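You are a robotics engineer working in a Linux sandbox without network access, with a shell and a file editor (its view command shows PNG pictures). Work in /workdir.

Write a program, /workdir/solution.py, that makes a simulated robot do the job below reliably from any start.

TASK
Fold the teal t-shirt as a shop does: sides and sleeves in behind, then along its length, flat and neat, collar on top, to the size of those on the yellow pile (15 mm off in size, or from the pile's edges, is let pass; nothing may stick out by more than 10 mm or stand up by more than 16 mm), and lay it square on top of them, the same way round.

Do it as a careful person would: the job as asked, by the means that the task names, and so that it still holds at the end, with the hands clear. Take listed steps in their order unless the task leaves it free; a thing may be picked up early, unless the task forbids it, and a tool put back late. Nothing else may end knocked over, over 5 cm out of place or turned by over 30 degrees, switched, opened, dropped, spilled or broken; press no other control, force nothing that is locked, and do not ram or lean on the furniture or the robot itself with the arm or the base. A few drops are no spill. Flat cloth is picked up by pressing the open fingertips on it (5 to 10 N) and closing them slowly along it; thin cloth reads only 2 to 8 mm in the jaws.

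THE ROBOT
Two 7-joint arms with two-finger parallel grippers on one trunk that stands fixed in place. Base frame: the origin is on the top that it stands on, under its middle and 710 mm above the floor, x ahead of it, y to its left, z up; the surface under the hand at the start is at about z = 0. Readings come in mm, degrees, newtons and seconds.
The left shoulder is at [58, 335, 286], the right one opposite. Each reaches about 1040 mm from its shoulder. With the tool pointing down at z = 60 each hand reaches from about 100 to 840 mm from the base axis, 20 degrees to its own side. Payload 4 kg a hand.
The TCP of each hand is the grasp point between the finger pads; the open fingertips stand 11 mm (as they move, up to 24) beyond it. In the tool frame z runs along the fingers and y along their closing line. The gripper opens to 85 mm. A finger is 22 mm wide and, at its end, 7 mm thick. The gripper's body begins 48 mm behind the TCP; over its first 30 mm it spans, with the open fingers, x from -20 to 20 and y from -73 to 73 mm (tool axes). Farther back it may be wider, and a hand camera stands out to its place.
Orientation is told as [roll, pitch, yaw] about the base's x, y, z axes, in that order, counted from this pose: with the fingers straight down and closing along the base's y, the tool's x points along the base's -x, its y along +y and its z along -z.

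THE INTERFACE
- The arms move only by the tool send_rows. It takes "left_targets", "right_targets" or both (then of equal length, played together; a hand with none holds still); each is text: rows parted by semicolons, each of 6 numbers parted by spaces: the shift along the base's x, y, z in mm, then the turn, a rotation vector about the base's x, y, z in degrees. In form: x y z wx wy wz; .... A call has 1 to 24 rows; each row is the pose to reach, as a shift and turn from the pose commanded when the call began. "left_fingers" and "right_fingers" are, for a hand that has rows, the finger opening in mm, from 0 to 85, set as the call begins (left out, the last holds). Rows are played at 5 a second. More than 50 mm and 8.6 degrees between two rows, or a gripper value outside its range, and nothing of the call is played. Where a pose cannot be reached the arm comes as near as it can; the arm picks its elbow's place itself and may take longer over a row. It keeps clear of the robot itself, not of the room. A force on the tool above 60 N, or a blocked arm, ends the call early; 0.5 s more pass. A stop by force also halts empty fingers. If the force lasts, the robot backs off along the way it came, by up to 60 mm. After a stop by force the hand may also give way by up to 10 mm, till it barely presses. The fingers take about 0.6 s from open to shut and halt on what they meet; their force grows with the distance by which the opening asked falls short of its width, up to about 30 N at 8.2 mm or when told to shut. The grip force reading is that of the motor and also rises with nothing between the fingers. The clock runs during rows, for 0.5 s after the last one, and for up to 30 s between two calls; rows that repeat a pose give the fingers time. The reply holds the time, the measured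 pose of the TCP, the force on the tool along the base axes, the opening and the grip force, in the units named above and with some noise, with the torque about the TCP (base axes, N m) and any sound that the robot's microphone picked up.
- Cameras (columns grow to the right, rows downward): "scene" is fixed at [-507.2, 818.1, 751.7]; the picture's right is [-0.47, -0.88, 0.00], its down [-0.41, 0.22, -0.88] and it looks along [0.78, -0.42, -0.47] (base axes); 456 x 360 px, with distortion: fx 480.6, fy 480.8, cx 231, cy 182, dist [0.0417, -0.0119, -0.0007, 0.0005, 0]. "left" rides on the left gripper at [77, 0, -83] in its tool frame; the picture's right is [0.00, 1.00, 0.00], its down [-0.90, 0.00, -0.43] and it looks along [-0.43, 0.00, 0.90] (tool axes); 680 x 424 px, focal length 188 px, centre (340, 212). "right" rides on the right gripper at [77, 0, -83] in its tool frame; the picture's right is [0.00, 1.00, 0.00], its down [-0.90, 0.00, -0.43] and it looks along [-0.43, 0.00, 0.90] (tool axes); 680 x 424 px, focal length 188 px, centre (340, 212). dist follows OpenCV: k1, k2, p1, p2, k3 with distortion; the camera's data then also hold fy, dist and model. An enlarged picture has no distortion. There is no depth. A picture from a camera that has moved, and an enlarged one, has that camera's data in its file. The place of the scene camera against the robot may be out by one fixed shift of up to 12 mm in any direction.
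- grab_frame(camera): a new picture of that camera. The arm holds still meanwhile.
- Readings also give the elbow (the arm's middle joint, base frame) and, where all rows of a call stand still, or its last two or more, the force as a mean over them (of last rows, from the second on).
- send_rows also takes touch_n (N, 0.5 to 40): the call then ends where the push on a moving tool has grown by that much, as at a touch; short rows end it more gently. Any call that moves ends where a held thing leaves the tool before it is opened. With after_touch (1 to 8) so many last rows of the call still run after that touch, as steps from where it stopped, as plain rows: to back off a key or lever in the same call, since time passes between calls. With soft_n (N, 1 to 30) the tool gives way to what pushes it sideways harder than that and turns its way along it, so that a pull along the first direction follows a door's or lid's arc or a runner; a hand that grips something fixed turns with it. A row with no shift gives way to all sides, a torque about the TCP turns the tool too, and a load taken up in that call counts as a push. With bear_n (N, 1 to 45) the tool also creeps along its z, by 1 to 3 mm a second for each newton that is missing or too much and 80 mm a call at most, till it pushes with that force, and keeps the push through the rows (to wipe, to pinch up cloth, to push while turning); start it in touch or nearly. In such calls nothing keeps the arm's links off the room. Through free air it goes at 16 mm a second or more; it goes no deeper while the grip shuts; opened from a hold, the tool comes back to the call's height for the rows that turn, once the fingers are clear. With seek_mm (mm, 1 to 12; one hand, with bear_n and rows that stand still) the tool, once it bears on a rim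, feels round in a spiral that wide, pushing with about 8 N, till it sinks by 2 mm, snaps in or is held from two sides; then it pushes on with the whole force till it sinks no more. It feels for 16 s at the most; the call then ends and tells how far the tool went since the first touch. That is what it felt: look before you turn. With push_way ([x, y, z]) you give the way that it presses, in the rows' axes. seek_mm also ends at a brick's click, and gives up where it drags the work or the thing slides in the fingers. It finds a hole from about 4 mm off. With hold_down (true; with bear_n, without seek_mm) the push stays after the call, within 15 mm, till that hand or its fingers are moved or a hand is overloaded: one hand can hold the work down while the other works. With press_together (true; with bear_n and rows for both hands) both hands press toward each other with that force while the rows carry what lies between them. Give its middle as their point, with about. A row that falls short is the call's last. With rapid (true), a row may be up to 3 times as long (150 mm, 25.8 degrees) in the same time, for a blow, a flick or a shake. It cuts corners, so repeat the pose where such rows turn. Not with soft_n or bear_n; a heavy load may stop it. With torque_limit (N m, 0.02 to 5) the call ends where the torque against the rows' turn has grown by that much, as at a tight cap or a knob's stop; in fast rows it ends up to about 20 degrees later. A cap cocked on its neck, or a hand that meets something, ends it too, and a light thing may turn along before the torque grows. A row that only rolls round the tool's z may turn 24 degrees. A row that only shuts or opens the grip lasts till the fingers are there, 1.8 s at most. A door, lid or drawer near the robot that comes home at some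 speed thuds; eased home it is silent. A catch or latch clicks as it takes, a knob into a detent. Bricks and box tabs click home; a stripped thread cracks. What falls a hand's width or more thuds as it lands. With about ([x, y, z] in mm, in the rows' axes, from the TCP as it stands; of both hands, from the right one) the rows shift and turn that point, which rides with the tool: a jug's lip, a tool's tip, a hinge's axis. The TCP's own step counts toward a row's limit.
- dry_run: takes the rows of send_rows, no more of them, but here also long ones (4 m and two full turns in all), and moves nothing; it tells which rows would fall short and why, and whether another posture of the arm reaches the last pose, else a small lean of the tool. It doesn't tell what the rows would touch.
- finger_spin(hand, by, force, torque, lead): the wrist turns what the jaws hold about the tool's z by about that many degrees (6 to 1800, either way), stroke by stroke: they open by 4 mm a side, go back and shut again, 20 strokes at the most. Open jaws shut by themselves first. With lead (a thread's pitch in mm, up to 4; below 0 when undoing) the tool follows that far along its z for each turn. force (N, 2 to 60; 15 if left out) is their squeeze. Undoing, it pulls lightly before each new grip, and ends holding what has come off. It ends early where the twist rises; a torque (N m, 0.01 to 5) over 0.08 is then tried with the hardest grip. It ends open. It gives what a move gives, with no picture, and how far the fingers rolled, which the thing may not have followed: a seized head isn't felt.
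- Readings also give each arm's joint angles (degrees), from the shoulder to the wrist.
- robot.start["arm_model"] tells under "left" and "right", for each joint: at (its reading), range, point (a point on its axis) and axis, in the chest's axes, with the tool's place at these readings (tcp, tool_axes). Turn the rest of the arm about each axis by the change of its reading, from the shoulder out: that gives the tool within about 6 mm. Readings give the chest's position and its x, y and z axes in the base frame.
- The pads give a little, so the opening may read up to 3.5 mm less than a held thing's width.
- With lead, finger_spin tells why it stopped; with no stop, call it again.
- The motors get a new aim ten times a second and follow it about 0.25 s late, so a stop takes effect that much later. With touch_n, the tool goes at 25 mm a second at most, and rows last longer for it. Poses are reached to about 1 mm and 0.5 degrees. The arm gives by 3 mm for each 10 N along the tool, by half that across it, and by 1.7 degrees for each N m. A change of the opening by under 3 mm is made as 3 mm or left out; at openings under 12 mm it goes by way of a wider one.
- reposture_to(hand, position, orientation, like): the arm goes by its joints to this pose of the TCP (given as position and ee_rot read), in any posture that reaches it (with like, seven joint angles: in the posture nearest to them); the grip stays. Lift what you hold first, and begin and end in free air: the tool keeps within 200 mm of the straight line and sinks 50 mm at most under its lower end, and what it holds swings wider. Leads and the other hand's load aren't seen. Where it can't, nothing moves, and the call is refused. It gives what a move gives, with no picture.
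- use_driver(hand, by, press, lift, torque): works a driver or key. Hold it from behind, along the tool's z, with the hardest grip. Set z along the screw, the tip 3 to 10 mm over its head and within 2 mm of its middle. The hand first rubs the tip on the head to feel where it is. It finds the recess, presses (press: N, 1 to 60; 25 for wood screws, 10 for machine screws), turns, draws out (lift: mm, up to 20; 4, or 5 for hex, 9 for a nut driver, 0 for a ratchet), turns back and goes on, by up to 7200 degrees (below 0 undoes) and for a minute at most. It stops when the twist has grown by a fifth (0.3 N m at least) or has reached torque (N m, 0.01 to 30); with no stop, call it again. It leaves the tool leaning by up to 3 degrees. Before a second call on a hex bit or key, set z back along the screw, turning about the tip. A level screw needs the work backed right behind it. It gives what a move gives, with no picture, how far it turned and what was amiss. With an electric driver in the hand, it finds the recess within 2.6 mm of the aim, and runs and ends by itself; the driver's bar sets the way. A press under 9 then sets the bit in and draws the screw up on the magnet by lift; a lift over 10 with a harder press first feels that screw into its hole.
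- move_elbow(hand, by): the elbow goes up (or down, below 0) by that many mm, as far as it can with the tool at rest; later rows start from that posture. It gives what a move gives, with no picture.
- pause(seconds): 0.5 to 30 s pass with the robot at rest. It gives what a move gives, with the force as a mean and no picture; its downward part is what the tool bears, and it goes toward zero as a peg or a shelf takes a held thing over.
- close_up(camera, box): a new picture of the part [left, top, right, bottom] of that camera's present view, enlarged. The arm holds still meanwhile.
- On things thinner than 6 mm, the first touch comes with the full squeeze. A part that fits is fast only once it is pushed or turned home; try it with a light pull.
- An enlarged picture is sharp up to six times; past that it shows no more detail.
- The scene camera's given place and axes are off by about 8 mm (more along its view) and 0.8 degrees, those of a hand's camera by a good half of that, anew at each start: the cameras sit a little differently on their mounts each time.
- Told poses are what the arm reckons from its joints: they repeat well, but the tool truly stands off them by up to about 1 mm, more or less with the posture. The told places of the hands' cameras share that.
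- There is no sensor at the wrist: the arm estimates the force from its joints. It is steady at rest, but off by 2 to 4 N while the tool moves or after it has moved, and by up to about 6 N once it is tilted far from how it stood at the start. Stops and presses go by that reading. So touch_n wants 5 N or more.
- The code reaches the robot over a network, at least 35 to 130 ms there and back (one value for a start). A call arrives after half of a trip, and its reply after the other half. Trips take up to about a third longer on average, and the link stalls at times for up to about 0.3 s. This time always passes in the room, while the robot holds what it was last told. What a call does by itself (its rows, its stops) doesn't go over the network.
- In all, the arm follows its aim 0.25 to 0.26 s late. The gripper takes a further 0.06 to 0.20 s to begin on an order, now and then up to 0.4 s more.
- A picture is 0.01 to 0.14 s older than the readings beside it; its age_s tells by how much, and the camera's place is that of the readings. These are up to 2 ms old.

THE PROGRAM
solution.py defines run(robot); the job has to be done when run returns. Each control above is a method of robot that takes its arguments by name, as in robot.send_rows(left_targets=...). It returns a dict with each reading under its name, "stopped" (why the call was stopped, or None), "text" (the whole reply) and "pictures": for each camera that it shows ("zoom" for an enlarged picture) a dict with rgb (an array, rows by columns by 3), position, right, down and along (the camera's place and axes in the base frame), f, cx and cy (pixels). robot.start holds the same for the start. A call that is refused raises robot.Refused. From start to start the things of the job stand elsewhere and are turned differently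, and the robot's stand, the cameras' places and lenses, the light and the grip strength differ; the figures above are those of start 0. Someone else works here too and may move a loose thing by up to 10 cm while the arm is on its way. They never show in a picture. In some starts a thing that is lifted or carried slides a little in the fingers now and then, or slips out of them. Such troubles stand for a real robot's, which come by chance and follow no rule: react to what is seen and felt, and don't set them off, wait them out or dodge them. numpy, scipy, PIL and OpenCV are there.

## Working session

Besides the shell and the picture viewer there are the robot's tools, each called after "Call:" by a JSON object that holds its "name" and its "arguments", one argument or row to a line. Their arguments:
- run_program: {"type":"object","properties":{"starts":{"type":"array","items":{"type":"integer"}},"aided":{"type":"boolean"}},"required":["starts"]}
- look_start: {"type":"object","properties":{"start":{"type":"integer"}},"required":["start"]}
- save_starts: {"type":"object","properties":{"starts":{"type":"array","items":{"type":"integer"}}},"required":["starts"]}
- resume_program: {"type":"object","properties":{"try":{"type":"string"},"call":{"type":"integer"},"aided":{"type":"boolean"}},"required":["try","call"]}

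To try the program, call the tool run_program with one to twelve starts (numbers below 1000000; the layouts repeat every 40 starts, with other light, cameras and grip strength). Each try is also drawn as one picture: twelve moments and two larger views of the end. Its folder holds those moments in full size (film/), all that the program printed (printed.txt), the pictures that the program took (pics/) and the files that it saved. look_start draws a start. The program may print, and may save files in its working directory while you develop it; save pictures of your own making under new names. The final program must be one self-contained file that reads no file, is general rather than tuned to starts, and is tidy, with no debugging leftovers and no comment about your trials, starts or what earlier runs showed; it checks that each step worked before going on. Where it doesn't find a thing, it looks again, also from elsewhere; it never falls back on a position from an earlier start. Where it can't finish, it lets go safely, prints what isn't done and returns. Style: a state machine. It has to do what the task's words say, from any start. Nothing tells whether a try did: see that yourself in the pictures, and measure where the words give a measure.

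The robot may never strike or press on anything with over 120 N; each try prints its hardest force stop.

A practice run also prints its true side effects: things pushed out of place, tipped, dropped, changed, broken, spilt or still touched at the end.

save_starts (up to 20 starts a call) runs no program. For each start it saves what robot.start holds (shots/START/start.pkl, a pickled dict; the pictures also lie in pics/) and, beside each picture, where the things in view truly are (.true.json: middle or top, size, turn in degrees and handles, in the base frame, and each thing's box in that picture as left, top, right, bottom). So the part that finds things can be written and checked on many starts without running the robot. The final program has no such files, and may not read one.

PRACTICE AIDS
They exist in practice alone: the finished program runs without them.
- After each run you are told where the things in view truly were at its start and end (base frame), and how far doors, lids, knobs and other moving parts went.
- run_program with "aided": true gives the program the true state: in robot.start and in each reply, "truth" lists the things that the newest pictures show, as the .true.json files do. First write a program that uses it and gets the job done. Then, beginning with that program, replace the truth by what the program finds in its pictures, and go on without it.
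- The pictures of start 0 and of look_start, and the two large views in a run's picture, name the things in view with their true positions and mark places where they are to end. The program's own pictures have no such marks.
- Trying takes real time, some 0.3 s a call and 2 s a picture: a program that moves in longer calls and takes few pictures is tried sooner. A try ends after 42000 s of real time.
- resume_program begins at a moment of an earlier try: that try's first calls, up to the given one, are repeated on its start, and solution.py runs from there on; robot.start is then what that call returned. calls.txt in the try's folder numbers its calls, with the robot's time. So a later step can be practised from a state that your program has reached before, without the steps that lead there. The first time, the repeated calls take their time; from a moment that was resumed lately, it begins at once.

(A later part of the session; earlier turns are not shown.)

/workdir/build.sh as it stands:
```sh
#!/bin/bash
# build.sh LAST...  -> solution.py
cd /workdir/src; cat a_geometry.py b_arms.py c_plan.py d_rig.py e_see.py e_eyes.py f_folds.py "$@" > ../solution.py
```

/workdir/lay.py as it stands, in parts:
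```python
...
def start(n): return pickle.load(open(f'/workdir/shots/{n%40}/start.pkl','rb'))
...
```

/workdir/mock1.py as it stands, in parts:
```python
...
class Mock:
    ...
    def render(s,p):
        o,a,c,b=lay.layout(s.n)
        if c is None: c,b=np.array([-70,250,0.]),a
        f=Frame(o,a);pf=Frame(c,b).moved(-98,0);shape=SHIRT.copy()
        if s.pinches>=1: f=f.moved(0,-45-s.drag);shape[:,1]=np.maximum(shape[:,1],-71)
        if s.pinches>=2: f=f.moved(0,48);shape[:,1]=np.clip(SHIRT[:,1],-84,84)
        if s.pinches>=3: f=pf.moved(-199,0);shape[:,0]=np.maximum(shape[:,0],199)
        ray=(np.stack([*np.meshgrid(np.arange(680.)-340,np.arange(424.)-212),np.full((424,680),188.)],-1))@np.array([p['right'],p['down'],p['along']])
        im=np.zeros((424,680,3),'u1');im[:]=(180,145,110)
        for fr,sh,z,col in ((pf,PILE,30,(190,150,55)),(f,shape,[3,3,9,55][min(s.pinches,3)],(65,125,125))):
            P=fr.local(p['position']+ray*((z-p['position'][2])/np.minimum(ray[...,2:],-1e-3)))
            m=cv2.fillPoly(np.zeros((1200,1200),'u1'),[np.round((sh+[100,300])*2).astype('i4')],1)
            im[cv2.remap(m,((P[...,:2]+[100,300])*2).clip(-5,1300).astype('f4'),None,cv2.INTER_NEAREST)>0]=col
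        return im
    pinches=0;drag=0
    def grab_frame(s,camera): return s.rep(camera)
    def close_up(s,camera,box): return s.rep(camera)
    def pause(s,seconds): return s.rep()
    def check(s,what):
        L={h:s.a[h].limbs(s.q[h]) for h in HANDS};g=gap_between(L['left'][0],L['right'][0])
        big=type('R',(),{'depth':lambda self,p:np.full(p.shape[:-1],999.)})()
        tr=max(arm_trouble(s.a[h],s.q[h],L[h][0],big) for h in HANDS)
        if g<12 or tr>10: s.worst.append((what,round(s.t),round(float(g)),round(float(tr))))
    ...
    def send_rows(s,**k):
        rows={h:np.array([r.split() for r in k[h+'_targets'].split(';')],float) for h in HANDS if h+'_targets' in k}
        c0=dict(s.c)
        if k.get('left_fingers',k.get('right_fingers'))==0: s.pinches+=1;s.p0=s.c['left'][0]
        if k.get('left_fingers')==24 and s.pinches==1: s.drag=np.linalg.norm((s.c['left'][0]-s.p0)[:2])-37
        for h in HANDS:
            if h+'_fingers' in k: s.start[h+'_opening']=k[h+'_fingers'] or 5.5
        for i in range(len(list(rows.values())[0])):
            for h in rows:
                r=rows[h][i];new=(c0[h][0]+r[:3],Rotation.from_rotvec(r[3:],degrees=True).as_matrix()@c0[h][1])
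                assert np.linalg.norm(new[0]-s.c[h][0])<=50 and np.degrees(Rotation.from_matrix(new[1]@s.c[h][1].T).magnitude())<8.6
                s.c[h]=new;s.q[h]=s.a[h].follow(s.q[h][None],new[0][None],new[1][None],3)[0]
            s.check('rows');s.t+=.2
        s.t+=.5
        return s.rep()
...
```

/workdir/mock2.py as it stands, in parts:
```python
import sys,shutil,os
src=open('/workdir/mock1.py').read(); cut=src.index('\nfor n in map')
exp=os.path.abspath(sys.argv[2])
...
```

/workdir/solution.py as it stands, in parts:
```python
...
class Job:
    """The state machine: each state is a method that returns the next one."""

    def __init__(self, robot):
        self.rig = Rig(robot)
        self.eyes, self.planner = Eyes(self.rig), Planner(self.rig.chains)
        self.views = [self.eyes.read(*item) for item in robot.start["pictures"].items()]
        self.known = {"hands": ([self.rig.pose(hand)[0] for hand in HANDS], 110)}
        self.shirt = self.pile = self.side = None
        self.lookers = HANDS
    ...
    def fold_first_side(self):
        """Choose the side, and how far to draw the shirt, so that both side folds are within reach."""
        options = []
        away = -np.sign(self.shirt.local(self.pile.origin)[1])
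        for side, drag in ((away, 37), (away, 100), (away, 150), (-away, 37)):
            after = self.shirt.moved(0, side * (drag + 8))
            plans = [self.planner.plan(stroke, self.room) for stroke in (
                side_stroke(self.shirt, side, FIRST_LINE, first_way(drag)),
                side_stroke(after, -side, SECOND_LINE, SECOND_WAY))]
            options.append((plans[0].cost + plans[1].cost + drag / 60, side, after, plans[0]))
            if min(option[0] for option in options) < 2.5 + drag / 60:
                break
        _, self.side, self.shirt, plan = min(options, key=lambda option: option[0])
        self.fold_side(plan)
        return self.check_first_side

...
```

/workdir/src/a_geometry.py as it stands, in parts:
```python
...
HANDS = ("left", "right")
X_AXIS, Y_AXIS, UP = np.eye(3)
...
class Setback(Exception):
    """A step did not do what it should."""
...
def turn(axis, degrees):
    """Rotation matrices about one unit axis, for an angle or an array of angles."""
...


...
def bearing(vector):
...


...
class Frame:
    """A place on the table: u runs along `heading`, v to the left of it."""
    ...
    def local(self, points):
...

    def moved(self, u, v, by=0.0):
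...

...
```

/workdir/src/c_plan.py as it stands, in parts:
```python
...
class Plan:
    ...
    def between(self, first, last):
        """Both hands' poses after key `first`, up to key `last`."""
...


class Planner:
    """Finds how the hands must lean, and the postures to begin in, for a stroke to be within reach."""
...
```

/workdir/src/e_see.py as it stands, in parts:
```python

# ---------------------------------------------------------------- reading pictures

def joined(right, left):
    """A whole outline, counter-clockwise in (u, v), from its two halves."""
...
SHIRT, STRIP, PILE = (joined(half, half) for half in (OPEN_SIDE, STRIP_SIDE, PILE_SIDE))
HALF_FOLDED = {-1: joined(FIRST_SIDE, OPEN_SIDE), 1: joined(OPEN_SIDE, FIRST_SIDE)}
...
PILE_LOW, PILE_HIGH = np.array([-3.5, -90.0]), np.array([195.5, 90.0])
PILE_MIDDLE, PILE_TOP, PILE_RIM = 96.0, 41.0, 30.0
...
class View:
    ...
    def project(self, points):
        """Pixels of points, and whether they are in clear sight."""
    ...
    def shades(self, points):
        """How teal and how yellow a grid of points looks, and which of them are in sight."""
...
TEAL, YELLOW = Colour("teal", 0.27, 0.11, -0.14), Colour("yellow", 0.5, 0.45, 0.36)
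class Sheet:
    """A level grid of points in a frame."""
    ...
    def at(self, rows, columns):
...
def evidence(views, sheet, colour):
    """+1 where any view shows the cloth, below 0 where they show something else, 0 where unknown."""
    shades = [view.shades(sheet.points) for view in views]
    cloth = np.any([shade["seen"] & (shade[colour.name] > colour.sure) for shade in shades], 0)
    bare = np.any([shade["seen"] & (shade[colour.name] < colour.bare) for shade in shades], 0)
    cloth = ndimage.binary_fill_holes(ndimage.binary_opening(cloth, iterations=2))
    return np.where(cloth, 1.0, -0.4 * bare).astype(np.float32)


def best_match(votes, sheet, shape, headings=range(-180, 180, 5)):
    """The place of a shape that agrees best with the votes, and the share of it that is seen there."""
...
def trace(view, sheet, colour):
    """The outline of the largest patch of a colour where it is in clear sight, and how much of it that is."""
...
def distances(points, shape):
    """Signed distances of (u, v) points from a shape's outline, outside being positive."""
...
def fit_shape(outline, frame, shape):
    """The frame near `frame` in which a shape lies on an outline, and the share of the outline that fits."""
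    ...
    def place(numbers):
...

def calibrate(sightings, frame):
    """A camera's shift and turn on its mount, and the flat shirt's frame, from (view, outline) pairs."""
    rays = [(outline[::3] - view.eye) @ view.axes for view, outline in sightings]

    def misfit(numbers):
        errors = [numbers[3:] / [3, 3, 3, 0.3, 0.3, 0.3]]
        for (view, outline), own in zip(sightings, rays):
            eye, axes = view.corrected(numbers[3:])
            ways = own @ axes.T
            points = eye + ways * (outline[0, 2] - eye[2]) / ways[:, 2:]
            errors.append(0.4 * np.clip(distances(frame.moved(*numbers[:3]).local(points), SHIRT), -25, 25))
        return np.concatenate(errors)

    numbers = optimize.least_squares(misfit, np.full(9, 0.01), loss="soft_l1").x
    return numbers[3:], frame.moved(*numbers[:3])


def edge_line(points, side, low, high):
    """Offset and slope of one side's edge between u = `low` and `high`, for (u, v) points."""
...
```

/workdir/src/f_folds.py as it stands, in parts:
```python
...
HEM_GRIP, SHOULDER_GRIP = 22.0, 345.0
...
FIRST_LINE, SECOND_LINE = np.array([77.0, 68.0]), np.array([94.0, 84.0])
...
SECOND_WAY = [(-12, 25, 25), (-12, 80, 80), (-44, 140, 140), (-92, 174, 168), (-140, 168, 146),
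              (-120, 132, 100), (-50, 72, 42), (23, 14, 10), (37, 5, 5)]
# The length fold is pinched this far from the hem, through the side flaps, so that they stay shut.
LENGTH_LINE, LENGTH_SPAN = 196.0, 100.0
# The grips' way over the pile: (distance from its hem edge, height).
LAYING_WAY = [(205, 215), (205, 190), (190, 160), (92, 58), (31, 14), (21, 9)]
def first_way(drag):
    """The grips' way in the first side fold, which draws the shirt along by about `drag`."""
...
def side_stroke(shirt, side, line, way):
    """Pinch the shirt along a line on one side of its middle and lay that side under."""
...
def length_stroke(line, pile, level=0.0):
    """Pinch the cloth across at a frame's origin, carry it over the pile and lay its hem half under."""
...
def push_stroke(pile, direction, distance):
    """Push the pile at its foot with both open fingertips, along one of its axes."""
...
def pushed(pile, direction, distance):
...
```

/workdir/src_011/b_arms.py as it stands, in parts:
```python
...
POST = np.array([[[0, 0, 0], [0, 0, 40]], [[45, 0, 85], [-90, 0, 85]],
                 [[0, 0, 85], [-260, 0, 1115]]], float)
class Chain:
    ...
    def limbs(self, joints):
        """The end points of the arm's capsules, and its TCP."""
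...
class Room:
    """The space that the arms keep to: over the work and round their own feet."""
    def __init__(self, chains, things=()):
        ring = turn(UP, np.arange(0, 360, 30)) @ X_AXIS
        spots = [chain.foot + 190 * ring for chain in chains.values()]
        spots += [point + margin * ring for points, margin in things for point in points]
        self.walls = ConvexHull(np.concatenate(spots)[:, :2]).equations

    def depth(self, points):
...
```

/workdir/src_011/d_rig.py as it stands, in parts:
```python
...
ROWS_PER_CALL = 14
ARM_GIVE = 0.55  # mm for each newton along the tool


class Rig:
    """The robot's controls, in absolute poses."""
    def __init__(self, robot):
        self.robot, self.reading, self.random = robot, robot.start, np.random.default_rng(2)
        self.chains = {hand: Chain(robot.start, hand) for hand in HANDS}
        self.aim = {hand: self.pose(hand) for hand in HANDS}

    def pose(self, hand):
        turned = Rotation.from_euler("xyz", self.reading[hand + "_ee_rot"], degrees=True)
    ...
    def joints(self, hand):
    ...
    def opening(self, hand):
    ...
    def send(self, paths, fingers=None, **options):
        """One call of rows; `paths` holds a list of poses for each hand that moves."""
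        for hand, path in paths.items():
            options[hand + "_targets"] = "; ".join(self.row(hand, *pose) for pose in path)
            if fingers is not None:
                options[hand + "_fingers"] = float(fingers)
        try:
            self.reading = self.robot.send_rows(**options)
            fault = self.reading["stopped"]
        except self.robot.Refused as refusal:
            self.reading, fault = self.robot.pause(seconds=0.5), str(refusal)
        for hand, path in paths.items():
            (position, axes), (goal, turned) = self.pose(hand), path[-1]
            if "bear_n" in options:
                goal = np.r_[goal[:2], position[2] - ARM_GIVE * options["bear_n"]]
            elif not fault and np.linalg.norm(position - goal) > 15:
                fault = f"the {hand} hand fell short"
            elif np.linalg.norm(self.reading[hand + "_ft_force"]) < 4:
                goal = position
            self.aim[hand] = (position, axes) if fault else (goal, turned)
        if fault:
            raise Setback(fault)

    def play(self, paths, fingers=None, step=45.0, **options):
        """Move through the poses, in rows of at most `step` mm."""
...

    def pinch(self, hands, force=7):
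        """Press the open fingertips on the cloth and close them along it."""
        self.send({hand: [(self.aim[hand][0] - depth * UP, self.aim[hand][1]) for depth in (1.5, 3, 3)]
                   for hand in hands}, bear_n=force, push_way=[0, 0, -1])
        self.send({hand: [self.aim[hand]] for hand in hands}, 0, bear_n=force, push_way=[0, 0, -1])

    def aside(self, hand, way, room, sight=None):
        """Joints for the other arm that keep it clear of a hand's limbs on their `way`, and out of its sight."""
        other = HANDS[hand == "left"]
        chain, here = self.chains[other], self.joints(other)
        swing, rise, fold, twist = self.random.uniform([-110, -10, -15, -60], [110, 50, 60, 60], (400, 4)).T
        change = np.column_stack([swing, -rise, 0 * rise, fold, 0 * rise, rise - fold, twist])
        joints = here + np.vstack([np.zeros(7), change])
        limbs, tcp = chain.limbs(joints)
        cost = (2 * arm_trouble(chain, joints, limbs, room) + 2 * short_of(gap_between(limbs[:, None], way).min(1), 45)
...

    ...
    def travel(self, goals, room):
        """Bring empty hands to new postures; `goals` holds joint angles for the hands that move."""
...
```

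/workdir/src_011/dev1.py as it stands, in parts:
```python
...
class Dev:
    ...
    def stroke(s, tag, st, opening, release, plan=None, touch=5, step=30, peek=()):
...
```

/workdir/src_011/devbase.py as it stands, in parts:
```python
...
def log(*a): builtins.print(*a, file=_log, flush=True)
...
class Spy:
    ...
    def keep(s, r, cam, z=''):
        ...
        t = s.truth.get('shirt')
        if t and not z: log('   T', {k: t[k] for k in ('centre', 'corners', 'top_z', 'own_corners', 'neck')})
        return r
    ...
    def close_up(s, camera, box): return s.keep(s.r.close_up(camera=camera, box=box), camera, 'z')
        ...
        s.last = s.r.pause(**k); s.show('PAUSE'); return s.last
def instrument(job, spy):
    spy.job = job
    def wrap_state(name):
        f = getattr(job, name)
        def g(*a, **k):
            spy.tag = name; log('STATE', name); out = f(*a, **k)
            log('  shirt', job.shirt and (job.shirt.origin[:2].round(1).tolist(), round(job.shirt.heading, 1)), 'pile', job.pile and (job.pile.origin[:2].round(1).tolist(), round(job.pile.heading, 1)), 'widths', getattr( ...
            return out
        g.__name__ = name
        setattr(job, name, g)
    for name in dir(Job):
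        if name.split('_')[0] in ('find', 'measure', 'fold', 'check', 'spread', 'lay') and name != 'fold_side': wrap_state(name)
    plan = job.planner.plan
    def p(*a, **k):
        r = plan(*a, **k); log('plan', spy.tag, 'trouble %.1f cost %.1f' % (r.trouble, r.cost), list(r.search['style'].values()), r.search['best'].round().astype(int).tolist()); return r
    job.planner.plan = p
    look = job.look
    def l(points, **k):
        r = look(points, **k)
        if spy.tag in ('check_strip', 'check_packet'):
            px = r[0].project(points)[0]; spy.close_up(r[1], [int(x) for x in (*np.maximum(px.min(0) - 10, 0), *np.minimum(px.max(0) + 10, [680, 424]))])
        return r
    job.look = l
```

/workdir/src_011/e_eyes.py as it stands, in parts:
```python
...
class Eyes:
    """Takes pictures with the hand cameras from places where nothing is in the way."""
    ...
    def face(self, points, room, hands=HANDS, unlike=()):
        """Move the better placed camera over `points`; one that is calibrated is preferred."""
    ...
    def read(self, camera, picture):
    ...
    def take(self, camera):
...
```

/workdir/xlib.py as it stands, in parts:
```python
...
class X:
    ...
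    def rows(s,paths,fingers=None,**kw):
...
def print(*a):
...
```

```bash
cd /workdir; python - <<'E'
p='src/d_rig.py';s=open(p).read()
old=s[s.index('    def pinch('):s.index('    def aside(')]
s=s.replace(old,'''    def set_fingers(self, hands, opening):
        self.holding -= set(hands)
        self.send({hand: [self.aim[hand]] for hand in hands}, opening)

    def pinch(self, hands, force):
        """Press the open fingertips on the cloth and close them along it."""
        self.send({hand: [(self.aim[hand][0] - depth * UP, self.aim[hand][1]) for depth in (1.5, 3, 3)]
                   for hand in hands}, bear_n=force, push_way=[0, 0, -1])
        self.send({hand: [self.aim[hand]] for hand in hands}, 0, bear_n=force, push_way=[0, 0, -1])
        self.holding |= {hand for hand in hands if self.opening(hand) > EMPTY_JAWS}

    def draw_back(self, hands):
        """Draw open fingers out of the cloth along their own length."""
        self.play({hand: [(self.aim[hand][0] - 22 * self.aim[hand][1][:, 2] + 10 * UP, self.aim[hand][1])]
                   for hand in hands})

''')
s=s.replace('''        if fault:
            raise Setback(fault)

    def play''','''        for hand in [hand for hand in self.holding if self.opening(hand) < EMPTY_JAWS]:
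            self.holding.remove(hand)
            fault = f"the cloth slipped from the {hand} hand"
        if fault:
            raise Setback(fault)

    def play''')
s=s.replace("        self.aim = {hand: self.pose(hand) for hand in HANDS}\n","        self.aim = {hand: self.pose(hand) for hand in HANDS}\n        self.holding = set()\n")
s=s.replace("ARM_GIVE = 0.55  # mm for each newton along the tool","ARM_GIVE = 0.55  # mm for each newton along the tool\nEMPTY_JAWS = 1.2")
open(p,'w').write(s)
p='src/devbase.py';s=open(p).read()
s=s[:s.index('def instrument')]+'''def instrument(job, spy):
    spy.job = job
    def wrap_state(name):
        f = getattr(job, name)
        def g(*a, **k):
            spy.tag = name; log('STATE', name)
            try: out = f(*a, **k)
            except Setback as e: log('SETBACK', name, e); raise
            log('  shirt', job.shirt and (job.shirt.origin[:2].round(1).tolist(), round(job.shirt.heading, 1)), 'pile', job.pile and (job.pile.origin[:2].round(1).tolist(), round(job.pile.heading, 1)))
            return out
        g.__name__ = name
        setattr(job, name, g)
    for name in dir(Job):
        if name.split('_')[0] in ('find', 'measure', 'fold', 'check', 'spread', 'lay', 'slide', 'return', 'smooth', 'recover') and name not in ('fold_side',): wrap_state(name)
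    plan = job.planner.plan
    def p(*a, **k):
        r = plan(*a, **k); log('plan', spy.tag, 'trouble %.1f cost %.1f' % (r.trouble, r.cost), r.style, r.numbers.round().astype(int).tolist()); return r
    job.planner.plan = p
    look = job.look
    def l(points, **k):
        r = look(points, **k)
        if spy.tag in ('check_shirt', 'check_packet'):
            px = r[0].project(points)[0]; spy.close_up(r[1], [int(x) for x in (*np.maximum(px.min(0) - 10, 0), *np.minimum(px.max(0) + 10, [680, 424]))])
        return r
    job.look = l
'''
s=s.replace("if t and not z: log('   T', {k: t[k] for k in ('centre', 'corners', 'top_z', 'own_corners', 'neck')})","if t and not z and any(x['name'].startswith('teal') for x in r.get('truth', [])): log('   T', {k: t[k] for k in ('centre', 'corners', 'top_z', 'own_corners', 'neck')})")
open(p,'w').write(s)
E
cat > src/g_job.py <<'E'


# ---------------------------------------------------------------- the job

TABLE = Frame((0, 0), 0), (-450, -750), (1000, 1000)
SURVEY = [(400, 0), (330, 420), (330, -420), (120, 600), (120, -600), (-60, 170), (-60, -170), (650, 250), (650, -250)]
MOST_SETBACKS, MOST_LAYS = 8, 3
EASY_COST, MOST_TROUBLE = 9.0, 12.0
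EDGE_TOLERANCE = 14.0


class Job:
    """The state machine: each state is a method that returns the next one."""

    def __init__(self, robot):
        self.rig = Rig(robot)
        self.eyes, self.planner = Eyes(self.rig), Planner(self.rig.chains)
        self.views = [self.eyes.read(*item) for item in robot.start["pictures"].items()]
        self.known = {"hands": ([self.rig.pose(hand)[0] for hand in HANDS], 110)}
        self.shirt = self.pile = self.pile_home = self.plan = None
        self.lookers, self.side, self.folds, self.lays = HANDS, 1, 0, 0
        self.crease = self.level = None
        self.after_setback, self.undone = self.find_shirt, "the teal shirt is not folded"

    def run(self):
        state, setbacks = self.find_shirt, 0
        while state:
            try:
                state = state()
            except Setback as setback:
                print(f"{state.__name__}: {setback}")
                setbacks += 1
                self.let_go_safely()
                if setbacks < MOST_SETBACKS:
                    state = self.after_setback
                else:
                    state = self.return_pile if setbacks < MOST_SETBACKS + 2 else None
        if self.pile_home:
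            print("Not done: the yellow pile is not back in its place.")
        print(f"Not done: {self.undone}." if self.undone else "The teal shirt lies folded on the yellow pile.")

    @property
    def room(self):
        return Room(self.rig.chains, self.known.values())

    @property
    def forms(self):
        """The shirt's outline after no, one and two side folds."""
        return [SHIRT, HALF_FOLDED[self.side], STRIP]

    # ---- finding things

    def look(self, points, hands=None, unlike=()):
        hand, yaw = self.eyes.face(points, self.room, hands or list(self.eyes.corrections) or HANDS, unlike)
        self.views.append(self.eyes.take(hand))
        return self.views[-1], hand, yaw

    def search(self, colour, shape, z):
        """Find a shape in the pictures so far, or else in new ones from elsewhere."""
        sheet, spots = Sheet(*TABLE, z, 6), list(SURVEY)
        while True:
            frame, share = best_match(evidence(self.views, sheet, colour), sheet, shape)
            if share > 0.6:
                return frame
            if not spots:
                self.views = []
                raise Setback(f"the {colour.name} cloth is not in sight")
            if share > 0.15:
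                spots.sort(key=lambda spot: np.linalg.norm(frame.origin[:2] - spot))
            self.look(Frame(spots.pop(0), 0).box((-130, -130), (130, 130), z), HANDS)

    def find_shirt(self):
        self.shirt = self.search(TEAL, SHIRT, 3)
        self.known["shirt"] = self.shirt.at(*SHIRT.T), 120
        return self.measure_shirt

    def measure_shirt(self):
        """Two looks from opposite sides give the flat shirt's place and the camera's seat on its mount."""
        sightings, hands, yaws = [], self.lookers, []
        for _ in range(2):
            view, hand, yaw = self.look(self.shirt.at(*SHIRT[::2].T, 3), hands, yaws)
            outline, _ = trace(view, Sheet(self.shirt, (-130, -370), (530, 370), 3, 1.5), TEAL)
            shirt, share = fit_shape(outline, self.shirt, SHIRT)
            log('  fit', hand, round(share, 2), len(outline))
            if share < 0.45 or (sightings and shift_between(shirt, self.shirt, SHIRT) > 35):
                self.views = [view]
                raise Setback("the shirt is not where it was seen")
            sightings.append((view, outline))
            self.shirt, hands, yaws = shirt, [hand], [yaw]
        self.eyes.corrections[hand], self.shirt = calibrate(sightings, self.shirt)
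        self.known["shirt"] = self.shirt.at(*SHIRT.T), 130
        return self.find_pile

    def find_pile(self):
        self.pile = self.search(YELLOW, PILE, PILE_RIM)
        hand = self.locate_pile(HANDS)
        if hand not in self.eyes.corrections:
            self.lookers = [hand]
            return self.measure_shirt
        self.after_setback = self.check_shirt
        return self.fold_first_side

    def locate_pile(self, hands=None):
        """Measure the top shirt of the pile, following it if it has been moved; tells which hand looked."""
        for attempt in range(4):
            middle = self.pile.moved(PILE_MIDDLE, 0)
            self.known[f"pile {len(self.known)}"] = self.pile.box(PILE_LOW, PILE_HIGH), 150
            view, hand, _ = self.look(middle.box((-125, -125), (125, 125), PILE_TOP), hands)
            outline, seen = trace(view, Sheet(middle, (-260, -260), (260, 260), PILE_RIM, 1.5), YELLOW)
            if len(outline) > 30:
                guess = Frame((outline.min(0) + outline.max(0)) / 2, middle.heading)
                fits = [fit_shape(outline, guess.moved(0, 0, by).moved(-PILE_MIDDLE, 0), PILE) for by in range(0, 360, 45)]
                self.pile, share = min(fits, key=lambda fit: np.minimum(np.abs(distances(fit[0].local(outline), PILE)), 12).mean())
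                log('  pile fit', hand, 'seen %.2f share %.2f' % (seen, share), 'off %.0f' % np.linalg.norm(self.pile.at(PILE_MIDDLE, 0) - middle.origin))
                if share > 0.7 and seen > 0.7 and np.linalg.norm(self.pile.at(PILE_MIDDLE, 0) - middle.origin) < 30:
                    return hand
            if attempt or len(outline) <= 30:
                self.views = [view]
                self.pile = self.search(YELLOW, PILE, PILE_RIM)
        raise Setback("the yellow pile cannot be made out")

    def shift_seen(self, frame, shape, colour, z):
        """Where a shape lies as both hands see it from where they are, and how far that is from `frame`."""
        sheet = Sheet(frame, shape.min(0) - 130, shape.max(0) + 130, z, 2)
        views = [self.eyes.take(hand) for hand in HANDS]
        outline = np.vstack([trace(view, sheet, colour)[0] for view in views])
        outline = outline[[any(view.eye[2] - z > 0.6 * np.linalg.norm(view.eye - point) for view in views) for point in outline]] if len(outline) else outline
        found, share = fit_shape(outline, frame, shape)
        near = np.mean(np.abs(distances(frame.local(outline), shape)) < 16) if len(outline) else -1
        log('  still', colour.name, 'n', len(outline), 'near %.2f share %.2f shift %.1f' % (near, share, shift_between(found, frame, shape)))
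        return found, 0

    def check_shirt(self):
        """Look at the shirt, tell how far it is folded, and go on from there."""
        for _ in range(3):
            shape = self.forms[self.folds]
            view, _, _ = self.look(self.shirt.at(*((shape[::2] - (200, 0)) * 1.12 + (200, 0)).T, 8))
            sheet = Sheet(self.shirt, (-200, -420), (600, 420), 3 + 3 * self.folds, 1.5)
            outline, seen = trace(view, sheet, TEAL)
            coarse = Sheet(self.shirt, (-200, -420), (600, 420), 6, 6)
            votes = evidence([view], coarse, TEAL)
            fits = [fit_shape(outline, best_match(votes, coarse, form, range(-40, 41, 5))[0], form) for form in self.forms]
            self.folds = int(np.argmax([share for _, share in fits]))
            self.shirt, share = fits[self.folds]
            log('  forms', np.round([s for _, s in fits], 2), 'seen %.2f' % seen)
            if seen > 0.85:
                break
        self.known[f"shirt {self.folds}"] = self.shirt.at(*self.forms[self.folds].T), 110
        if share < 0.4:
            raise Setback("the shirt lies in a heap")
        if self.folds == 0:
            return self.fold_first_side
        if self.folds == 1:
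            self.shirt, _ = fit_shape(outline[self.side * self.shirt.local(outline)[:, 1] < 20], self.shirt, SHIRT)
            log('  crease', (self.side * edge_line(self.shirt.local(outline), self.side, 20, 350) @ [[1, 1], [HEM_GRIP, SHOULDER_GRIP]]).round(1))
            return self.fold_second_side
        right, left = (edge_line(self.shirt.local(outline), side, 20, 350) for side in (-1, 1))
        offset, slope = (left + right) / 2
        strip = self.shirt.moved(0, offset, bearing((1, slope)))
        self.shirt = strip.moved(strip.local(outline)[:, 0].max() - 395, 0)
        log('  widths', ((left - right) @ [[1, 1], [HEM_GRIP, SHOULDER_GRIP]]).round(1), 'length', np.ptp(strip.local(outline)[:, 0]).round(1))
        self.crease, self.level = self.shirt.moved(LENGTH_LINE, 0), 0.0
        return self.measure_pile

    def measure_pile(self):
        self.locate_pile()
        return self.fold_onto_pile

    # ---- handling the cloth

    def reach(self, plan):
        """Bring the hands to where a plan begins."""
        if plan.trouble > MOST_TROUBLE:
            raise Setback("the work is out of the arms' reach")
        goals = {hand: track[0] for hand, track in plan.joints.items()}
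        if len(goals) == 1:
            (hand, track), = plan.joints.items()
            goals.update(self.rig.aside(hand, self.rig.chains[hand].limbs(track)[0], self.room))
        self.rig.travel(goals, self.room)
        self.plan = plan

    def grip(self, plan, opening, force, thickness):
        """Pinch the cloth with both hands, if it still lies where it was seen."""
        rig = self.rig
        self.reach(plan)
        down = {hand: poses[-1] for hand, poses in plan.between(0, 1).items()}
        rig.play({hand: [(position + 50 * UP, axes)] for hand, (position, axes) in down.items()}, opening)
        if not self.level and self.shift_seen(self.shirt, self.forms[self.folds], TEAL, 3 + 3 * self.folds)[1] > 16:
            raise Setback("the shirt has been moved")
        for attempt in range(3):
            empty = [hand for hand in HANDS if hand not in rig.holding]
            if attempt:
                rig.shift(empty, 12 * UP, opening)
                rig.set_fingers(empty, opening + 8 * attempt)
            rig.play({hand: [(down[hand][0] + thickness * UP, down[hand][1])] for hand in empty})
            rig.pinch(empty, force + 2 * attempt)
            if len(rig.holding) == 2:
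                return rig.play(plan.between(1, 2), step=30)
        raise Setback("the fingers do not catch the cloth")

    def let_go(self, opening):
        self.rig.set_fingers(self.plan.poses, opening)
        self.rig.draw_back(self.plan.poses)
        self.rig.play({hand: poses[-1:] for hand, poses in self.plan.poses.items()})
        self.plan = None

    def let_go_safely(self):
        """Go back along a stroke that was broken off, put the cloth down and lift the hands clear."""
        rig, plan, self.plan = self.rig, self.plan, None
        if not plan:
            return
        row = int(np.argmin(sum(np.linalg.norm([pose[0] - rig.aim[hand][0] for pose in poses], axis=1)
                                for hand, poses in plan.poses.items())))
        back = {hand: poses[plan.stroke.key_rows[2]:row][::-1] for hand, poses in plan.poses.items()}
        steps = [lambda: rig.play(back, step=30)] if rig.holding and row > plan.stroke.key_rows[2] else []
        steps += [lambda: rig.set_fingers(plan.poses, 40), lambda: rig.draw_back(plan.poses),
                  lambda: rig.shift(plan.poses, UP * max(20, 170 - min(rig.aim[hand][0][2] for hand in plan.poses)))]
        for step in steps:
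            try:
                step()
            except Setback as setback:
                print(f"while letting go: {setback}")

    # ---- folding

    def fold_side(self, plan):
        self.grip(plan, 30, 7, 5)
        self.rig.play(plan.between(2, -2), step=30)
        self.let_go(24)
        self.folds += 1

    def fold_first_side(self):
        """Choose the side, and how far to draw the shirt, so that both side folds are within reach."""
        options = []
        away = -int(np.sign(self.shirt.local(self.pile.origin)[1]))
        for side, drag in ((away, 37), (away, 100), (away, 150), (-away, 37)):
            after = self.shirt.moved(0, side * (drag + 8))
            plans = [self.planner.plan(stroke, self.room) for stroke in (
                side_stroke(self.shirt, side, FIRST_LINE, first_way(drag)),
                side_stroke(after, -side, SECOND_LINE, SECOND_WAY))]
            options.append((plans[0].cost + plans[1].cost + drag / 60, side, after, plans[0]))
            if min(option[0] for option in options) < 2.5 + drag / 60:
                break
        _, self.side, after, plan = min(options, key=lambda option: option[0])
        self.fold_side(plan)
        self.shirt = after
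        return self.check_shirt

    def fold_second_side(self):
        self.fold_side(self.planner.plan(side_stroke(self.shirt, -self.side, SECOND_LINE, SECOND_WAY), self.room))
        self.shirt = self.shirt.moved(0, -self.side * 52)
        return self.check_shirt

    def fold_onto_pile(self):
        """Lift the cloth at the length fold, carry it over the pile and lay it down there."""
        plan = self.planner.plan(length_stroke(self.crease, self.pile, self.level), self.room)
        if plan.cost > EASY_COST and not self.pile_home and not self.level:
            self.plan_cost = plan.cost
            return self.slide_pile
        self.grip(plan, *LENGTH_PINCH, 9)
        self.rig.play(plan.between(2, 4), step=30)
        pile, shift = self.shift_seen(self.pile, PILE, YELLOW, PILE_RIM)
        self.rig.play(plan.between(4, -2), step=30)
        self.let_go(30)
        self.lays += 1
        self.after_setback, self.undone = self.check_packet, "the folded shirt has not been checked"
        return self.check_packet

    def check_packet(self):
        view, _, _ = self.look(self.pile.box(PILE_LOW - 28, PILE_HIGH + 28, PILE_TOP + 15))
        outline, seen = trace(view, Sheet(self.pile, (-150, -250), (350, 250), PILE_TOP + 11, 1), TEAL)
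        if len(outline) < 30:
            raise Setback("the folded shirt is not on the pile")
        points = self.pile.local(outline)[:, :2]
        errors = np.r_[PILE_LOW - points.min(0), points.max(0) - PILE_HIGH]
        log('  packet', errors.round(1), 'seen %.2f' % seen)
        self.undone = None if np.abs(errors).max() < EDGE_TOLERANCE else "the folded shirt is not square on the pile"
        return self.return_pile

    # ---- bringing the pile within reach of both hands

    def push(self, plan):
        self.reach(plan)
        self.rig.set_fingers(plan.poses, 85)
        self.rig.play(plan.between(0, 2), step=25, touch_n=25)
        self.rig.play(plan.between(2, -1))
        self.plan = None

    def slide_pile(self):
        """Push the pile to where both hands can lay the shirt on it."""
        options = []
        for direction, distance in itertools.product((0, 90, 180, 270), (90, 150)):
            pile = pushed(self.pile, direction, distance)
            if not is_free(pile, self.shirt, self.room):
                continue
            plans = [self.planner.plan(stroke, self.room) for stroke in (
                length_stroke(self.crease, pile), push_stroke(self.pile, direction, distance),
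                push_stroke(pile, (direction + 180) % 360, distance))]
            options.append((sum(plan.cost for plan in plans), direction, distance, pile, plans[1]))
            log('  slide option', direction, distance, options[-1][0])
        if not options:
            raise Setback("the pile is out of reach of both hands, and there is no room to move it")
        _, _, _, pile, plan = min(options, key=lambda option: option[0])
        self.pile_home = self.pile
        self.push(plan)
        self.pile = pile
        return self.measure_pile

    def return_pile(self):
        if not self.pile_home:
            return None
        way = self.pile.local(self.pile_home.at(PILE_MIDDLE, 0)) - (PILE_MIDDLE, 0, 0)
        direction, distance = int(round(bearing(way) / 90)) % 4 * 90, np.abs(way).max()
        self.push(self.planner.plan(push_stroke(self.pile, direction, distance), self.room))
        self.pile, self.pile_home = pushed(self.pile, direction, distance), None
        return self.check_packet if self.lays else None


def run(robot):
    Job(robot).run()
E
cat >> src/f_folds.py <<'E'


def is_free(pile, strip, room):
    """Whether the pile would stand clear of the shirt, the post and the arms' feet, inside the work's room."""
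    box = joined(*[[(PILE_LOW[0], PILE_HIGH[1]), PILE_HIGH]] * 2)
    feet = np.array([POST[0, 0], *room.feet])
    corners = pile.box(PILE_LOW, PILE_HIGH)
    return (distances(pile.local(feet), box).min() > 70 and distances(strip.local(corners), STRIP).min() > 25
            and distances(pile.local(strip.at(*STRIP.T)), box).min() > 25 and room.depth(corners).min() > 50)
E
python - <<'E'
p='/workdir/src/b_arms.py';s=open(p).read()
s=s.replace("        spots = [chain.foot + 190 * ring for chain in chains.values()]\n","        self.feet = [chain.foot for chain in chains.values()]\n        spots = [foot + 190 * ring for foot in self.feet]\n")
open(p,'w').write(s)
p='/workdir/src/e_see.py';s=open(p).read()
s=s.replace('''def calibrate(''','''def shift_between(first, second, shape):
    """How far a shape's points lie apart in two frames, on average."""
    return np.linalg.norm(first.at(*shape.T) - second.at(*shape.T), axis=1).mean()


def calibrate(''')
s=s.replace('''    shades = [view.shades(sheet.points) for view in views]
    cloth = np.any([shade["seen"] & (shade[colour.name] > colour.sure) for shade in shades], 0)
    bare = np.any([shade["seen"] & (shade[colour.name] < colour.bare) for shade in shades], 0)
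''','''    cloth, bare = np.zeros((2, *sheet.u.shape), bool)
    for view in views:
        shade = view.shades(sheet.points)
        cloth |= shade["seen"] & (shade[colour.name] > colour.sure)
        bare |= shade["seen"] & (shade[colour.name] < colour.bare)
''')
open(p,'w').write(s)
p='/workdir/src/f_folds.py';s=open(p).read()
s=s.replace("LENGTH_LINE, LENGTH_SPAN = 196.0, 100.0","LENGTH_LINE, LENGTH_SPAN = 196.0, 100.0\nLENGTH_PINCH = 52, 11")
open(p,'w').write(s)
E
cat > src/dev4.py <<'E'
def run(robot):
    spy = Spy(robot); job = Job(spy); instrument(job, spy)
    job.run()
E
./build.sh g_job.py devbase.py dev4.py
python - <<'E'
p='/workdir/mock1.py';s=open(p).read()
s=s.replace("f=Frame(o,a);pf=Frame(c,b).moved(-98,0);shape=SHIRT.copy()","f=Frame(o,a);pf=Frame(c+s.slid,b).moved(-96,0);shape=SHIRT.copy()")
s=s.replace("shape[:,1]=np.maximum(shape[:,1],-71)","shape=HALF_FOLDED[-1].copy()").replace("shape[:,1]=np.clip(SHIRT[:,1],-84,84)","shape=STRIP.copy()")
s=s.replace("f=pf.moved(-199,0)","f=pf.moved(-201,0)")
s=s.replace("    pinches=0;drag=0","    pinches=0;drag=0;slid=np.zeros(3)")
s=s.replace("        c0=dict(s.c)\n","        c0=dict(s.c)\n        if 'touch_n' in k:\n            d=list(rows.values())[0][-1,:3]*[1,1,0];L=np.linalg.norm(d);s.slid=s.slid+d*(1-28/L if abs(list(rows.values())[0][-1,2])>20 else 1) if L>28 else s.slid\n")
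s=s.replace("c,b=np.array([-70,250,0.]),a","c,b=np.array([-60,200,0.]),a")
open(p,'w').write(s)
E
for n in 18 24; do (OMP_NUM_THREADS=1 V=1 timeout 560 python mock1.py $n 2>&1 | grep -v "^     \|^rows\|^post\|^   T\|^  shirt" > tmp/o$n.txt) & done; wait; cat tmp/o18.txt tmp/o24.txt | cut -c1-170
```

```text
STATE find_shirt
STATE measure_shirt
Traceback (most recent call last):
  File "/workdir/mock1.py", line 66, in <module>
    os.makedirs(f'/workdir/tmp/x_start{n}',exist_ok=True);m=Mock(n);os.chdir(f'/workdir/tmp/x_start{n}');t=time.time();run(m)
  File "<string>", line 1142, in run
  File "<string>", line 794, in run
  File "<string>", line 1121, in g
  File "<string>", line 846, in measure_shirt
TypeError: instrument.<locals>.l() takes 1 positional argument but 3 were given
STATE find_shirt
STATE measure_shirt
Traceback (most recent call last):
  File "/workdir/mock1.py", line 66, in <module>
    os.makedirs(f'/workdir/tmp/x_start{n}',exist_ok=True);m=Mock(n);os.chdir(f'/workdir/tmp/x_start{n}');t=time.time();run(m)
  File "<string>", line 1142, in run
  File "<string>", line 794, in run
  File "<string>", line 1121, in g
  File "<string>", line 846, in measure_shirt
TypeError: instrument.<locals>.l() takes 1 positional argument but 3 were given
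```

```bash
cd /workdir; sed -i 's/def l(points, \*\*k):/def l(points, *a, **k):/; s/r = look(points, \*\*k)/r = look(points, *a, **k)/' src/devbase.py; ./build.sh g_job.py devbase.py dev4.py
cat > mk.sh <<'E'
#!/bin/bash
for n in "$@"; do (OMP_NUM_THREADS=1 V=1 timeout 570 python mock1.py $n 2>&1 | grep -v "^     \|^rows\|^post\|^   T\|^  shirt" > tmp/o$n.txt) & done; wait
for n in "$@"; do cat tmp/o$n.txt | cut -c1-170; done
E
chmod +x mk.sh; ./mk.sh 18 24
```

```text
STATE find_shirt
STATE measure_shirt
  fit left 1.0 327
  fit left 1.0 338
STATE find_pile
  pile fit left seen 1.00 share 1.00 off 18
STATE fold_first_side
plan fold_first_side trouble 0.0 cost 0.0 {'left': (1, 0), 'right': (-1, 0)} [0, 0, 0, 0, 0, 0, 0, 0, 0, 0, 0, 0, 0, 0]
plan fold_first_side trouble 0.0 cost 0.0 {'left': (-1, 0), 'right': (1, 0)} [0, 0, 0, 0, 0, 0, 0, 0, 0, 0, 0, 0, 0, 0]
  still teal n 133 near 1.00 share 1.00 shift 1.4
shut t=38.6 real 11 
STATE check_shirt
  forms [0.44 1.   0.59] seen 0.92
  crease [69.1 60.4]
STATE fold_second_side
plan fold_second_side trouble 0.0 cost 0.0 {'left': (-1, 0), 'right': (1, 0)} [0, 0, 0, 0, 0, 0, 0, 0, 0, 0, 0, 0, 0, 0]
  still teal n 142 near 1.00 share 0.96 shift 4.6
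shut t=70.8 real 16 
STATE check_shirt
  forms [0.57 0.83 1.  ] seen 0.74
  forms [0.48 0.34 1.  ] seen 1.00
  widths [173.7 155.4] length 394.9
STATE measure_pile
  pile fit left seen 1.00 share 1.00 off 0
STATE fold_onto_pile
plan fold_onto_pile trouble 0.0 cost 0.9 {'left': (-1, 0), 'right': (1, 1)} [0, -12, 0, 3, 6, -2, 2, 11, 1, 12, -2, 2, -4, -1]
  still teal n 165 near 1.00 share 1.00 shift 25.9
shut t=117.4 real 34 
  still yellow n 0 near -1.00 share 0.00 shift 0.0
STATE check_packet
  packet [-0.5 -1.   0.5 -2. ] seen 1.00
STATE return_pile
The teal shirt lies folded on the yellow pile.
18 cpu 36 t 139 repostures 20 bad 0 []
STATE find_shirt
STATE measure_shirt
  fit left 1.0 320
  fit left 1.0 317
STATE find_pile
  pile fit left seen 1.00 share 1.00 off 30
  pile fit left seen 1.00 share 1.00 off 0
STATE fold_first_side
plan fold_first_side trouble 0.0 cost 0.8 {'left': (1, 1), 'right': (-1, 1)} [-5, -6, 0, -3, 1, -1, -6, 14, 1, 12, 7, 0, 1, 4]
plan fold_first_side trouble 0.0 cost 0.8 {'left': (-1, 0), 'right': (1, 0)} [-5, 6, 0, 2, 1, 1, 1, -15, -1, 0, 1, -6, -5, 1]
  still teal n 161 near 1.00 share 1.00 shift 1.2
shut t=33.4 real 27 
STATE check_shirt
  forms [0.23 1.   0.58] seen 0.87
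  crease [69.7 60.4]
STATE fold_second_side
plan fold_second_side trouble 0.0 cost 0.8 {'left': (-1, 0), 'right': (1, 0)} [-10, 8, 0, 1, -1, 1, 5, -14, 0, -1, 3, -5, 1, -1]
  still teal n 165 near 1.00 share 0.93 shift 3.8
shut t=60.6 real 39 
STATE check_shirt
  forms [0.51 0.73 1.  ] seen 0.87
  widths [174.2 155.3] length 397.4
STATE measure_pile
  pile fit left seen 1.00 share 1.00 off 0
STATE fold_onto_pile
plan fold_onto_pile trouble 10.0 cost 26.0 {'left': (-1, 1), 'right': (1, 1)} [3, -1, -1, 5, 0, 1, 36, 46, 21, 12, 55, 36, -2, 11]
STATE slide_pile
plan slide_pile trouble 46.7 cost 64.1 {'left': (-1, 0), 'right': (1, 0)} [14, -5, 2, -16, 52, 11, -30, 38, 22, -1, 55, 30, 0, -6]
plan slide_pile trouble 0.0 cost 0.0 {'left': (0, 0)} [0, 0, 0, 0, 0, 0, 0, 0, 0, 0, 0, 0, 0, 0]
plan slide_pile trouble 0.0 cost 3.4 {'left': (0, 1)} [-1, 37, 0, -1, -1, 1, 3, 0, 0, -1, 0, 0, -1, -2]
  slide option 0 90 67.50521689264777
plan slide_pile trouble 90.5 cost 106.1 {'left': (-1, 0), 'right': (1, 1)} [42, 11, 1, -19, 35, 5, -31, 39, 22, -7, 53, 19, 2, -3]
plan slide_pile trouble 0.0 cost 0.0 {'left': (0, 0)} [0, 0, 0, 0, 0, 0, 0, 0, 0, 0, 0, 0, 0, 0]
plan slide_pile trouble 0.0 cost 4.3 {'left': (0, 1)} [1, 41, 0, -1, 0, -1, -1, 0, 0, -1, 0, 0, -4, 1]
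  slide option 90 90 110.36771548332327
plan slide_pile trouble 0.0 cost 8.3 {'left': (-1, 0), 'right': (1, 0)} [-1, 0, 0, -3, -2, -1, 0, 45, 11, 2, 44, 2, 2, 7]
plan slide_pile trouble 0.0 cost 0.1 {'left': (0, 1)} [-1, 8, 0, 1, 0, 0, 0, 0, 0, 0, 1, 0, 0, -1]
plan slide_pile trouble 0.0 cost 0.3 {'left': (0, 1)} [1, 11, 0, 0, 1, 0, 0, 0, 0, 0, 0, 0, 1, 1]
  slide option 180 90 8.725020266431482
plan slide_pile trouble 0.0 cost 5.2 {'left': (-1, 0), 'right': (1, 0)} [-1, -4, -1, 4, -3, 1, 6, 35, 7, 0, 40, 1, 5, 0]
plan slide_pile trouble 0.0 cost 0.2 {'left': (0, 1)} [3, 9, 0, 2, 0, 0, -1, 0, 0, 1, 1, 1, 1, 1]
plan slide_pile trouble 0.0 cost 0.0 {'left': (0, 0)} [0, 0, 0, 0, 0, 0, 0, 0, 0, 0, 0, 0, 0, 0]
  slide option 270 90 5.444179722567444
plan slide_pile trouble 0.0 cost 3.2 {'left': (-1, 0), 'right': (1, 1)} [1, -1, 0, 0, -1, 0, -4, 27, 6, 1, 31, 1, -5, 4]
plan slide_pile trouble 0.0 cost 0.2 {'left': (0, 1)} [0, 9, 0, 0, -1, 0, -1, -1, 0, -1, -1, 0, -1, 2]
plan slide_pile trouble 0.0 cost 0.0 {'left': (0, 0)} [0, 0, 0, 0, 0, 0, 0, 0, 0, 0, 0, 0, 0, 0]
  slide option 270 150 3.441855795781615
STATE measure_pile
  pile fit left seen 1.00 share 1.00 off 0
STATE fold_onto_pile
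plan fold_onto_pile trouble 0.0 cost 3.2 {'left': (-1, 0), 'right': (1, 1)} [3, 0, -1, 0, 1, -1, 2, 27, 6, -2, 31, 3, 2, 0]
  still teal n 153 near 1.00 share 1.00 shift 2.9
shut t=113.4 real 123 
  still yellow n 0 near -1.00 share 0.00 shift 0.0
STATE check_packet
  packet [-1.5 -1.   1.5 -1. ] seen 1.00
STATE return_pile
plan return_pile trouble 0.0 cost 0.0 {'left': (0, 0)} [0, 0, 0, 0, 0, 0, 0, 0, 0, 0, 0, 0, 0, 0]
STATE check_packet
  packet [-0.5 -1.   0.5 -1. ] seen 1.00
STATE return_pile
The teal shirt lies folded on the yellow pile.
24 cpu 127 t 156 repostures 21 bad 0 []
```

```bash
cd /workdir; python - <<'E'
p='/workdir/src/e_see.py';s=open(p).read()
s=s.replace('''def calibrate(''','''def surround(shape, margin):
    """The u and v of eight points that lie `margin` outside a shape."""
    ways = (turn(UP, np.arange(22.5, 360, 45)) @ X_AXIS)[:, :2]
    return (shape[np.argmax(shape @ ways.T, 0)] + margin * ways).T


def calibrate(''')
open(p,'w').write(s)
p='/workdir/src/g_job.py';s=open(p).read()
s=s.replace("self.shirt.at(*((shape[::2] - (200, 0)) * 1.12 + (200, 0)).T, 8)","self.shirt.at(*surround(shape, 35), 8)").replace("self.shirt.at(*SHIRT[::2].T, 3), hands","self.shirt.at(*surround(SHIRT, 15), 3), hands")
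open(p,'w').write(s)
E
./build.sh g_job.py devbase.py dev4.py; ./mk.sh 36 20 | grep -v "^plan slide"
```

```text
STATE find_shirt
STATE measure_shirt
  fit left 1.0 475
  fit left 1.0 478
STATE find_pile
  pile fit left seen 1.00 share 1.00 off 15
STATE fold_first_side
plan fold_first_side trouble 0.0 cost 0.8 {'left': (-1, 1), 'right': (1, 1)} [-4, 14, 2, 5, 11, 1, -2, -2, 0, 9, 5, 1, -1, -1]
plan fold_first_side trouble 0.0 cost 0.7 {'left': (-1, 0), 'right': (1, 0)} [-5, 7, 0, -1, 1, 1, 1, -15, -1, -1, 0, -1, 2, -2]
  still teal n 162 near 1.00 share 1.00 shift 0.9
shut t=43.6 real 29 
STATE check_shirt
  forms [0.7  1.   0.22] seen 1.00
  crease [70.7 61.3]
STATE fold_second_side
plan fold_second_side trouble 0.0 cost 0.7 {'left': (-1, 0), 'right': (1, 0)} [-6, 7, 0, 1, -1, 2, 0, -15, -1, 1, 1, -2, 0, 0]
  still teal n 165 near 1.00 share 0.92 shift 3.4
shut t=80.8 real 43 
STATE check_shirt
  forms [0.22 0.34 1.  ] seen 1.00
  widths [174.2 155.6] length 396.5
STATE measure_pile
  pile fit left seen 1.00 share 1.00 off 1
STATE fold_onto_pile
plan fold_onto_pile trouble 0.0 cost 8.3 {'left': (-1, 0), 'right': (1, 0)} [-28, -14, -1, -5, 2, 3, -4, 26, 2, -2, 14, -51, -1, 22]
  still teal n 275 near 1.00 share 1.00 shift 1.7
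shut t=122.4 real 63 
  still yellow n 0 near -1.00 share 0.00 shift 0.0
STATE check_packet
  packet [-0.5 -1.   0.5 -0. ] seen 1.00
STATE return_pile
The teal shirt lies folded on the yellow pile.
36 cpu 64 t 145 repostures 21 bad 0 []
STATE find_shirt
STATE measure_shirt
  fit right 1.0 477
  fit right 1.0 478
STATE find_pile
  pile fit right seen 1.00 share 1.00 off 1
STATE fold_first_side
plan fold_first_side trouble 0.0 cost 0.4 {'left': (1, 1), 'right': (-1, 1)} [1, -1, 0, 0, 1, -1, -1, 13, 0, 1, 0, 0, -1, 1]
plan fold_first_side trouble 0.0 cost 0.4 {'left': (-1, 0), 'right': (1, 0)} [-1, 0, 0, 0, 0, -1, 0, -13, 0, -1, 1, 0, 0, 0]
  still teal n 162 near 1.00 share 1.00 shift 1.1
shut t=38.6 real 27 
STATE check_shirt
  forms [0.7  1.   0.22] seen 1.00
  crease [71.8 61.1]
STATE fold_second_side
plan fold_second_side trouble 0.0 cost 0.4 {'left': (-1, 0), 'right': (1, 0)} [-2, 0, 0, 0, -2, 0, -2, -13, 0, 0, -1, 0, 0, 0]
  still teal n 175 near 1.00 share 1.00 shift 4.4
shut t=70.8 real 41 
STATE check_shirt
  forms [0.48 0.35 1.  ] seen 1.00
  widths [174.7 156.1] length 397.6
STATE measure_pile
  pile fit right seen 1.00 share 1.00 off 1
STATE fold_onto_pile
plan fold_onto_pile trouble 3.6 cost 9.3 {'left': (-1, 0), 'right': (1, 0)} [-11, -7, 1, -1, 26, 5, -4, 32, 1, -13, 37, -15, 6, -19]
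STATE slide_pile
  slide option 90 90 19.478324377693163
  slide option 180 90 46.97604414436382
STATE measure_pile
  pile fit right seen 1.00 share 1.00 off 0
STATE fold_onto_pile
plan fold_onto_pile trouble 7.8 cost 10.4 {'left': (-1, 0), 'right': (1, 1)} [-1, -14, -2, 20, 0, 9, -15, 9, -4, 0, 31, 0, -11, -3]
  still teal n 167 near 1.00 share 0.99 shift 21.8
shut t=127.5 real 107 
  still yellow n 0 near -1.00 share 0.00 shift 0.0
STATE check_packet
  packet [ 0.5 -1.  -0.5 -1. ] seen 1.00
STATE return_pile
plan return_pile trouble 0.0 cost 3.6 {'right': (0, 0)} [1, -1, 0, 1, -2, 0, -40, 33, 0, 0, 1, 1, 3, 0]
STATE check_packet
  packet [ 0.5 -1.   0.5 -2. ] seen 1.00
STATE return_pile
The teal shirt lies folded on the yellow pile.
20 cpu 112 t 186 repostures 27 bad 8 [('post', 20, 9, 0), ('post', 156, 9, 0), ('post', 156, 7, 0), ('post', 181, 8, 0)]
```

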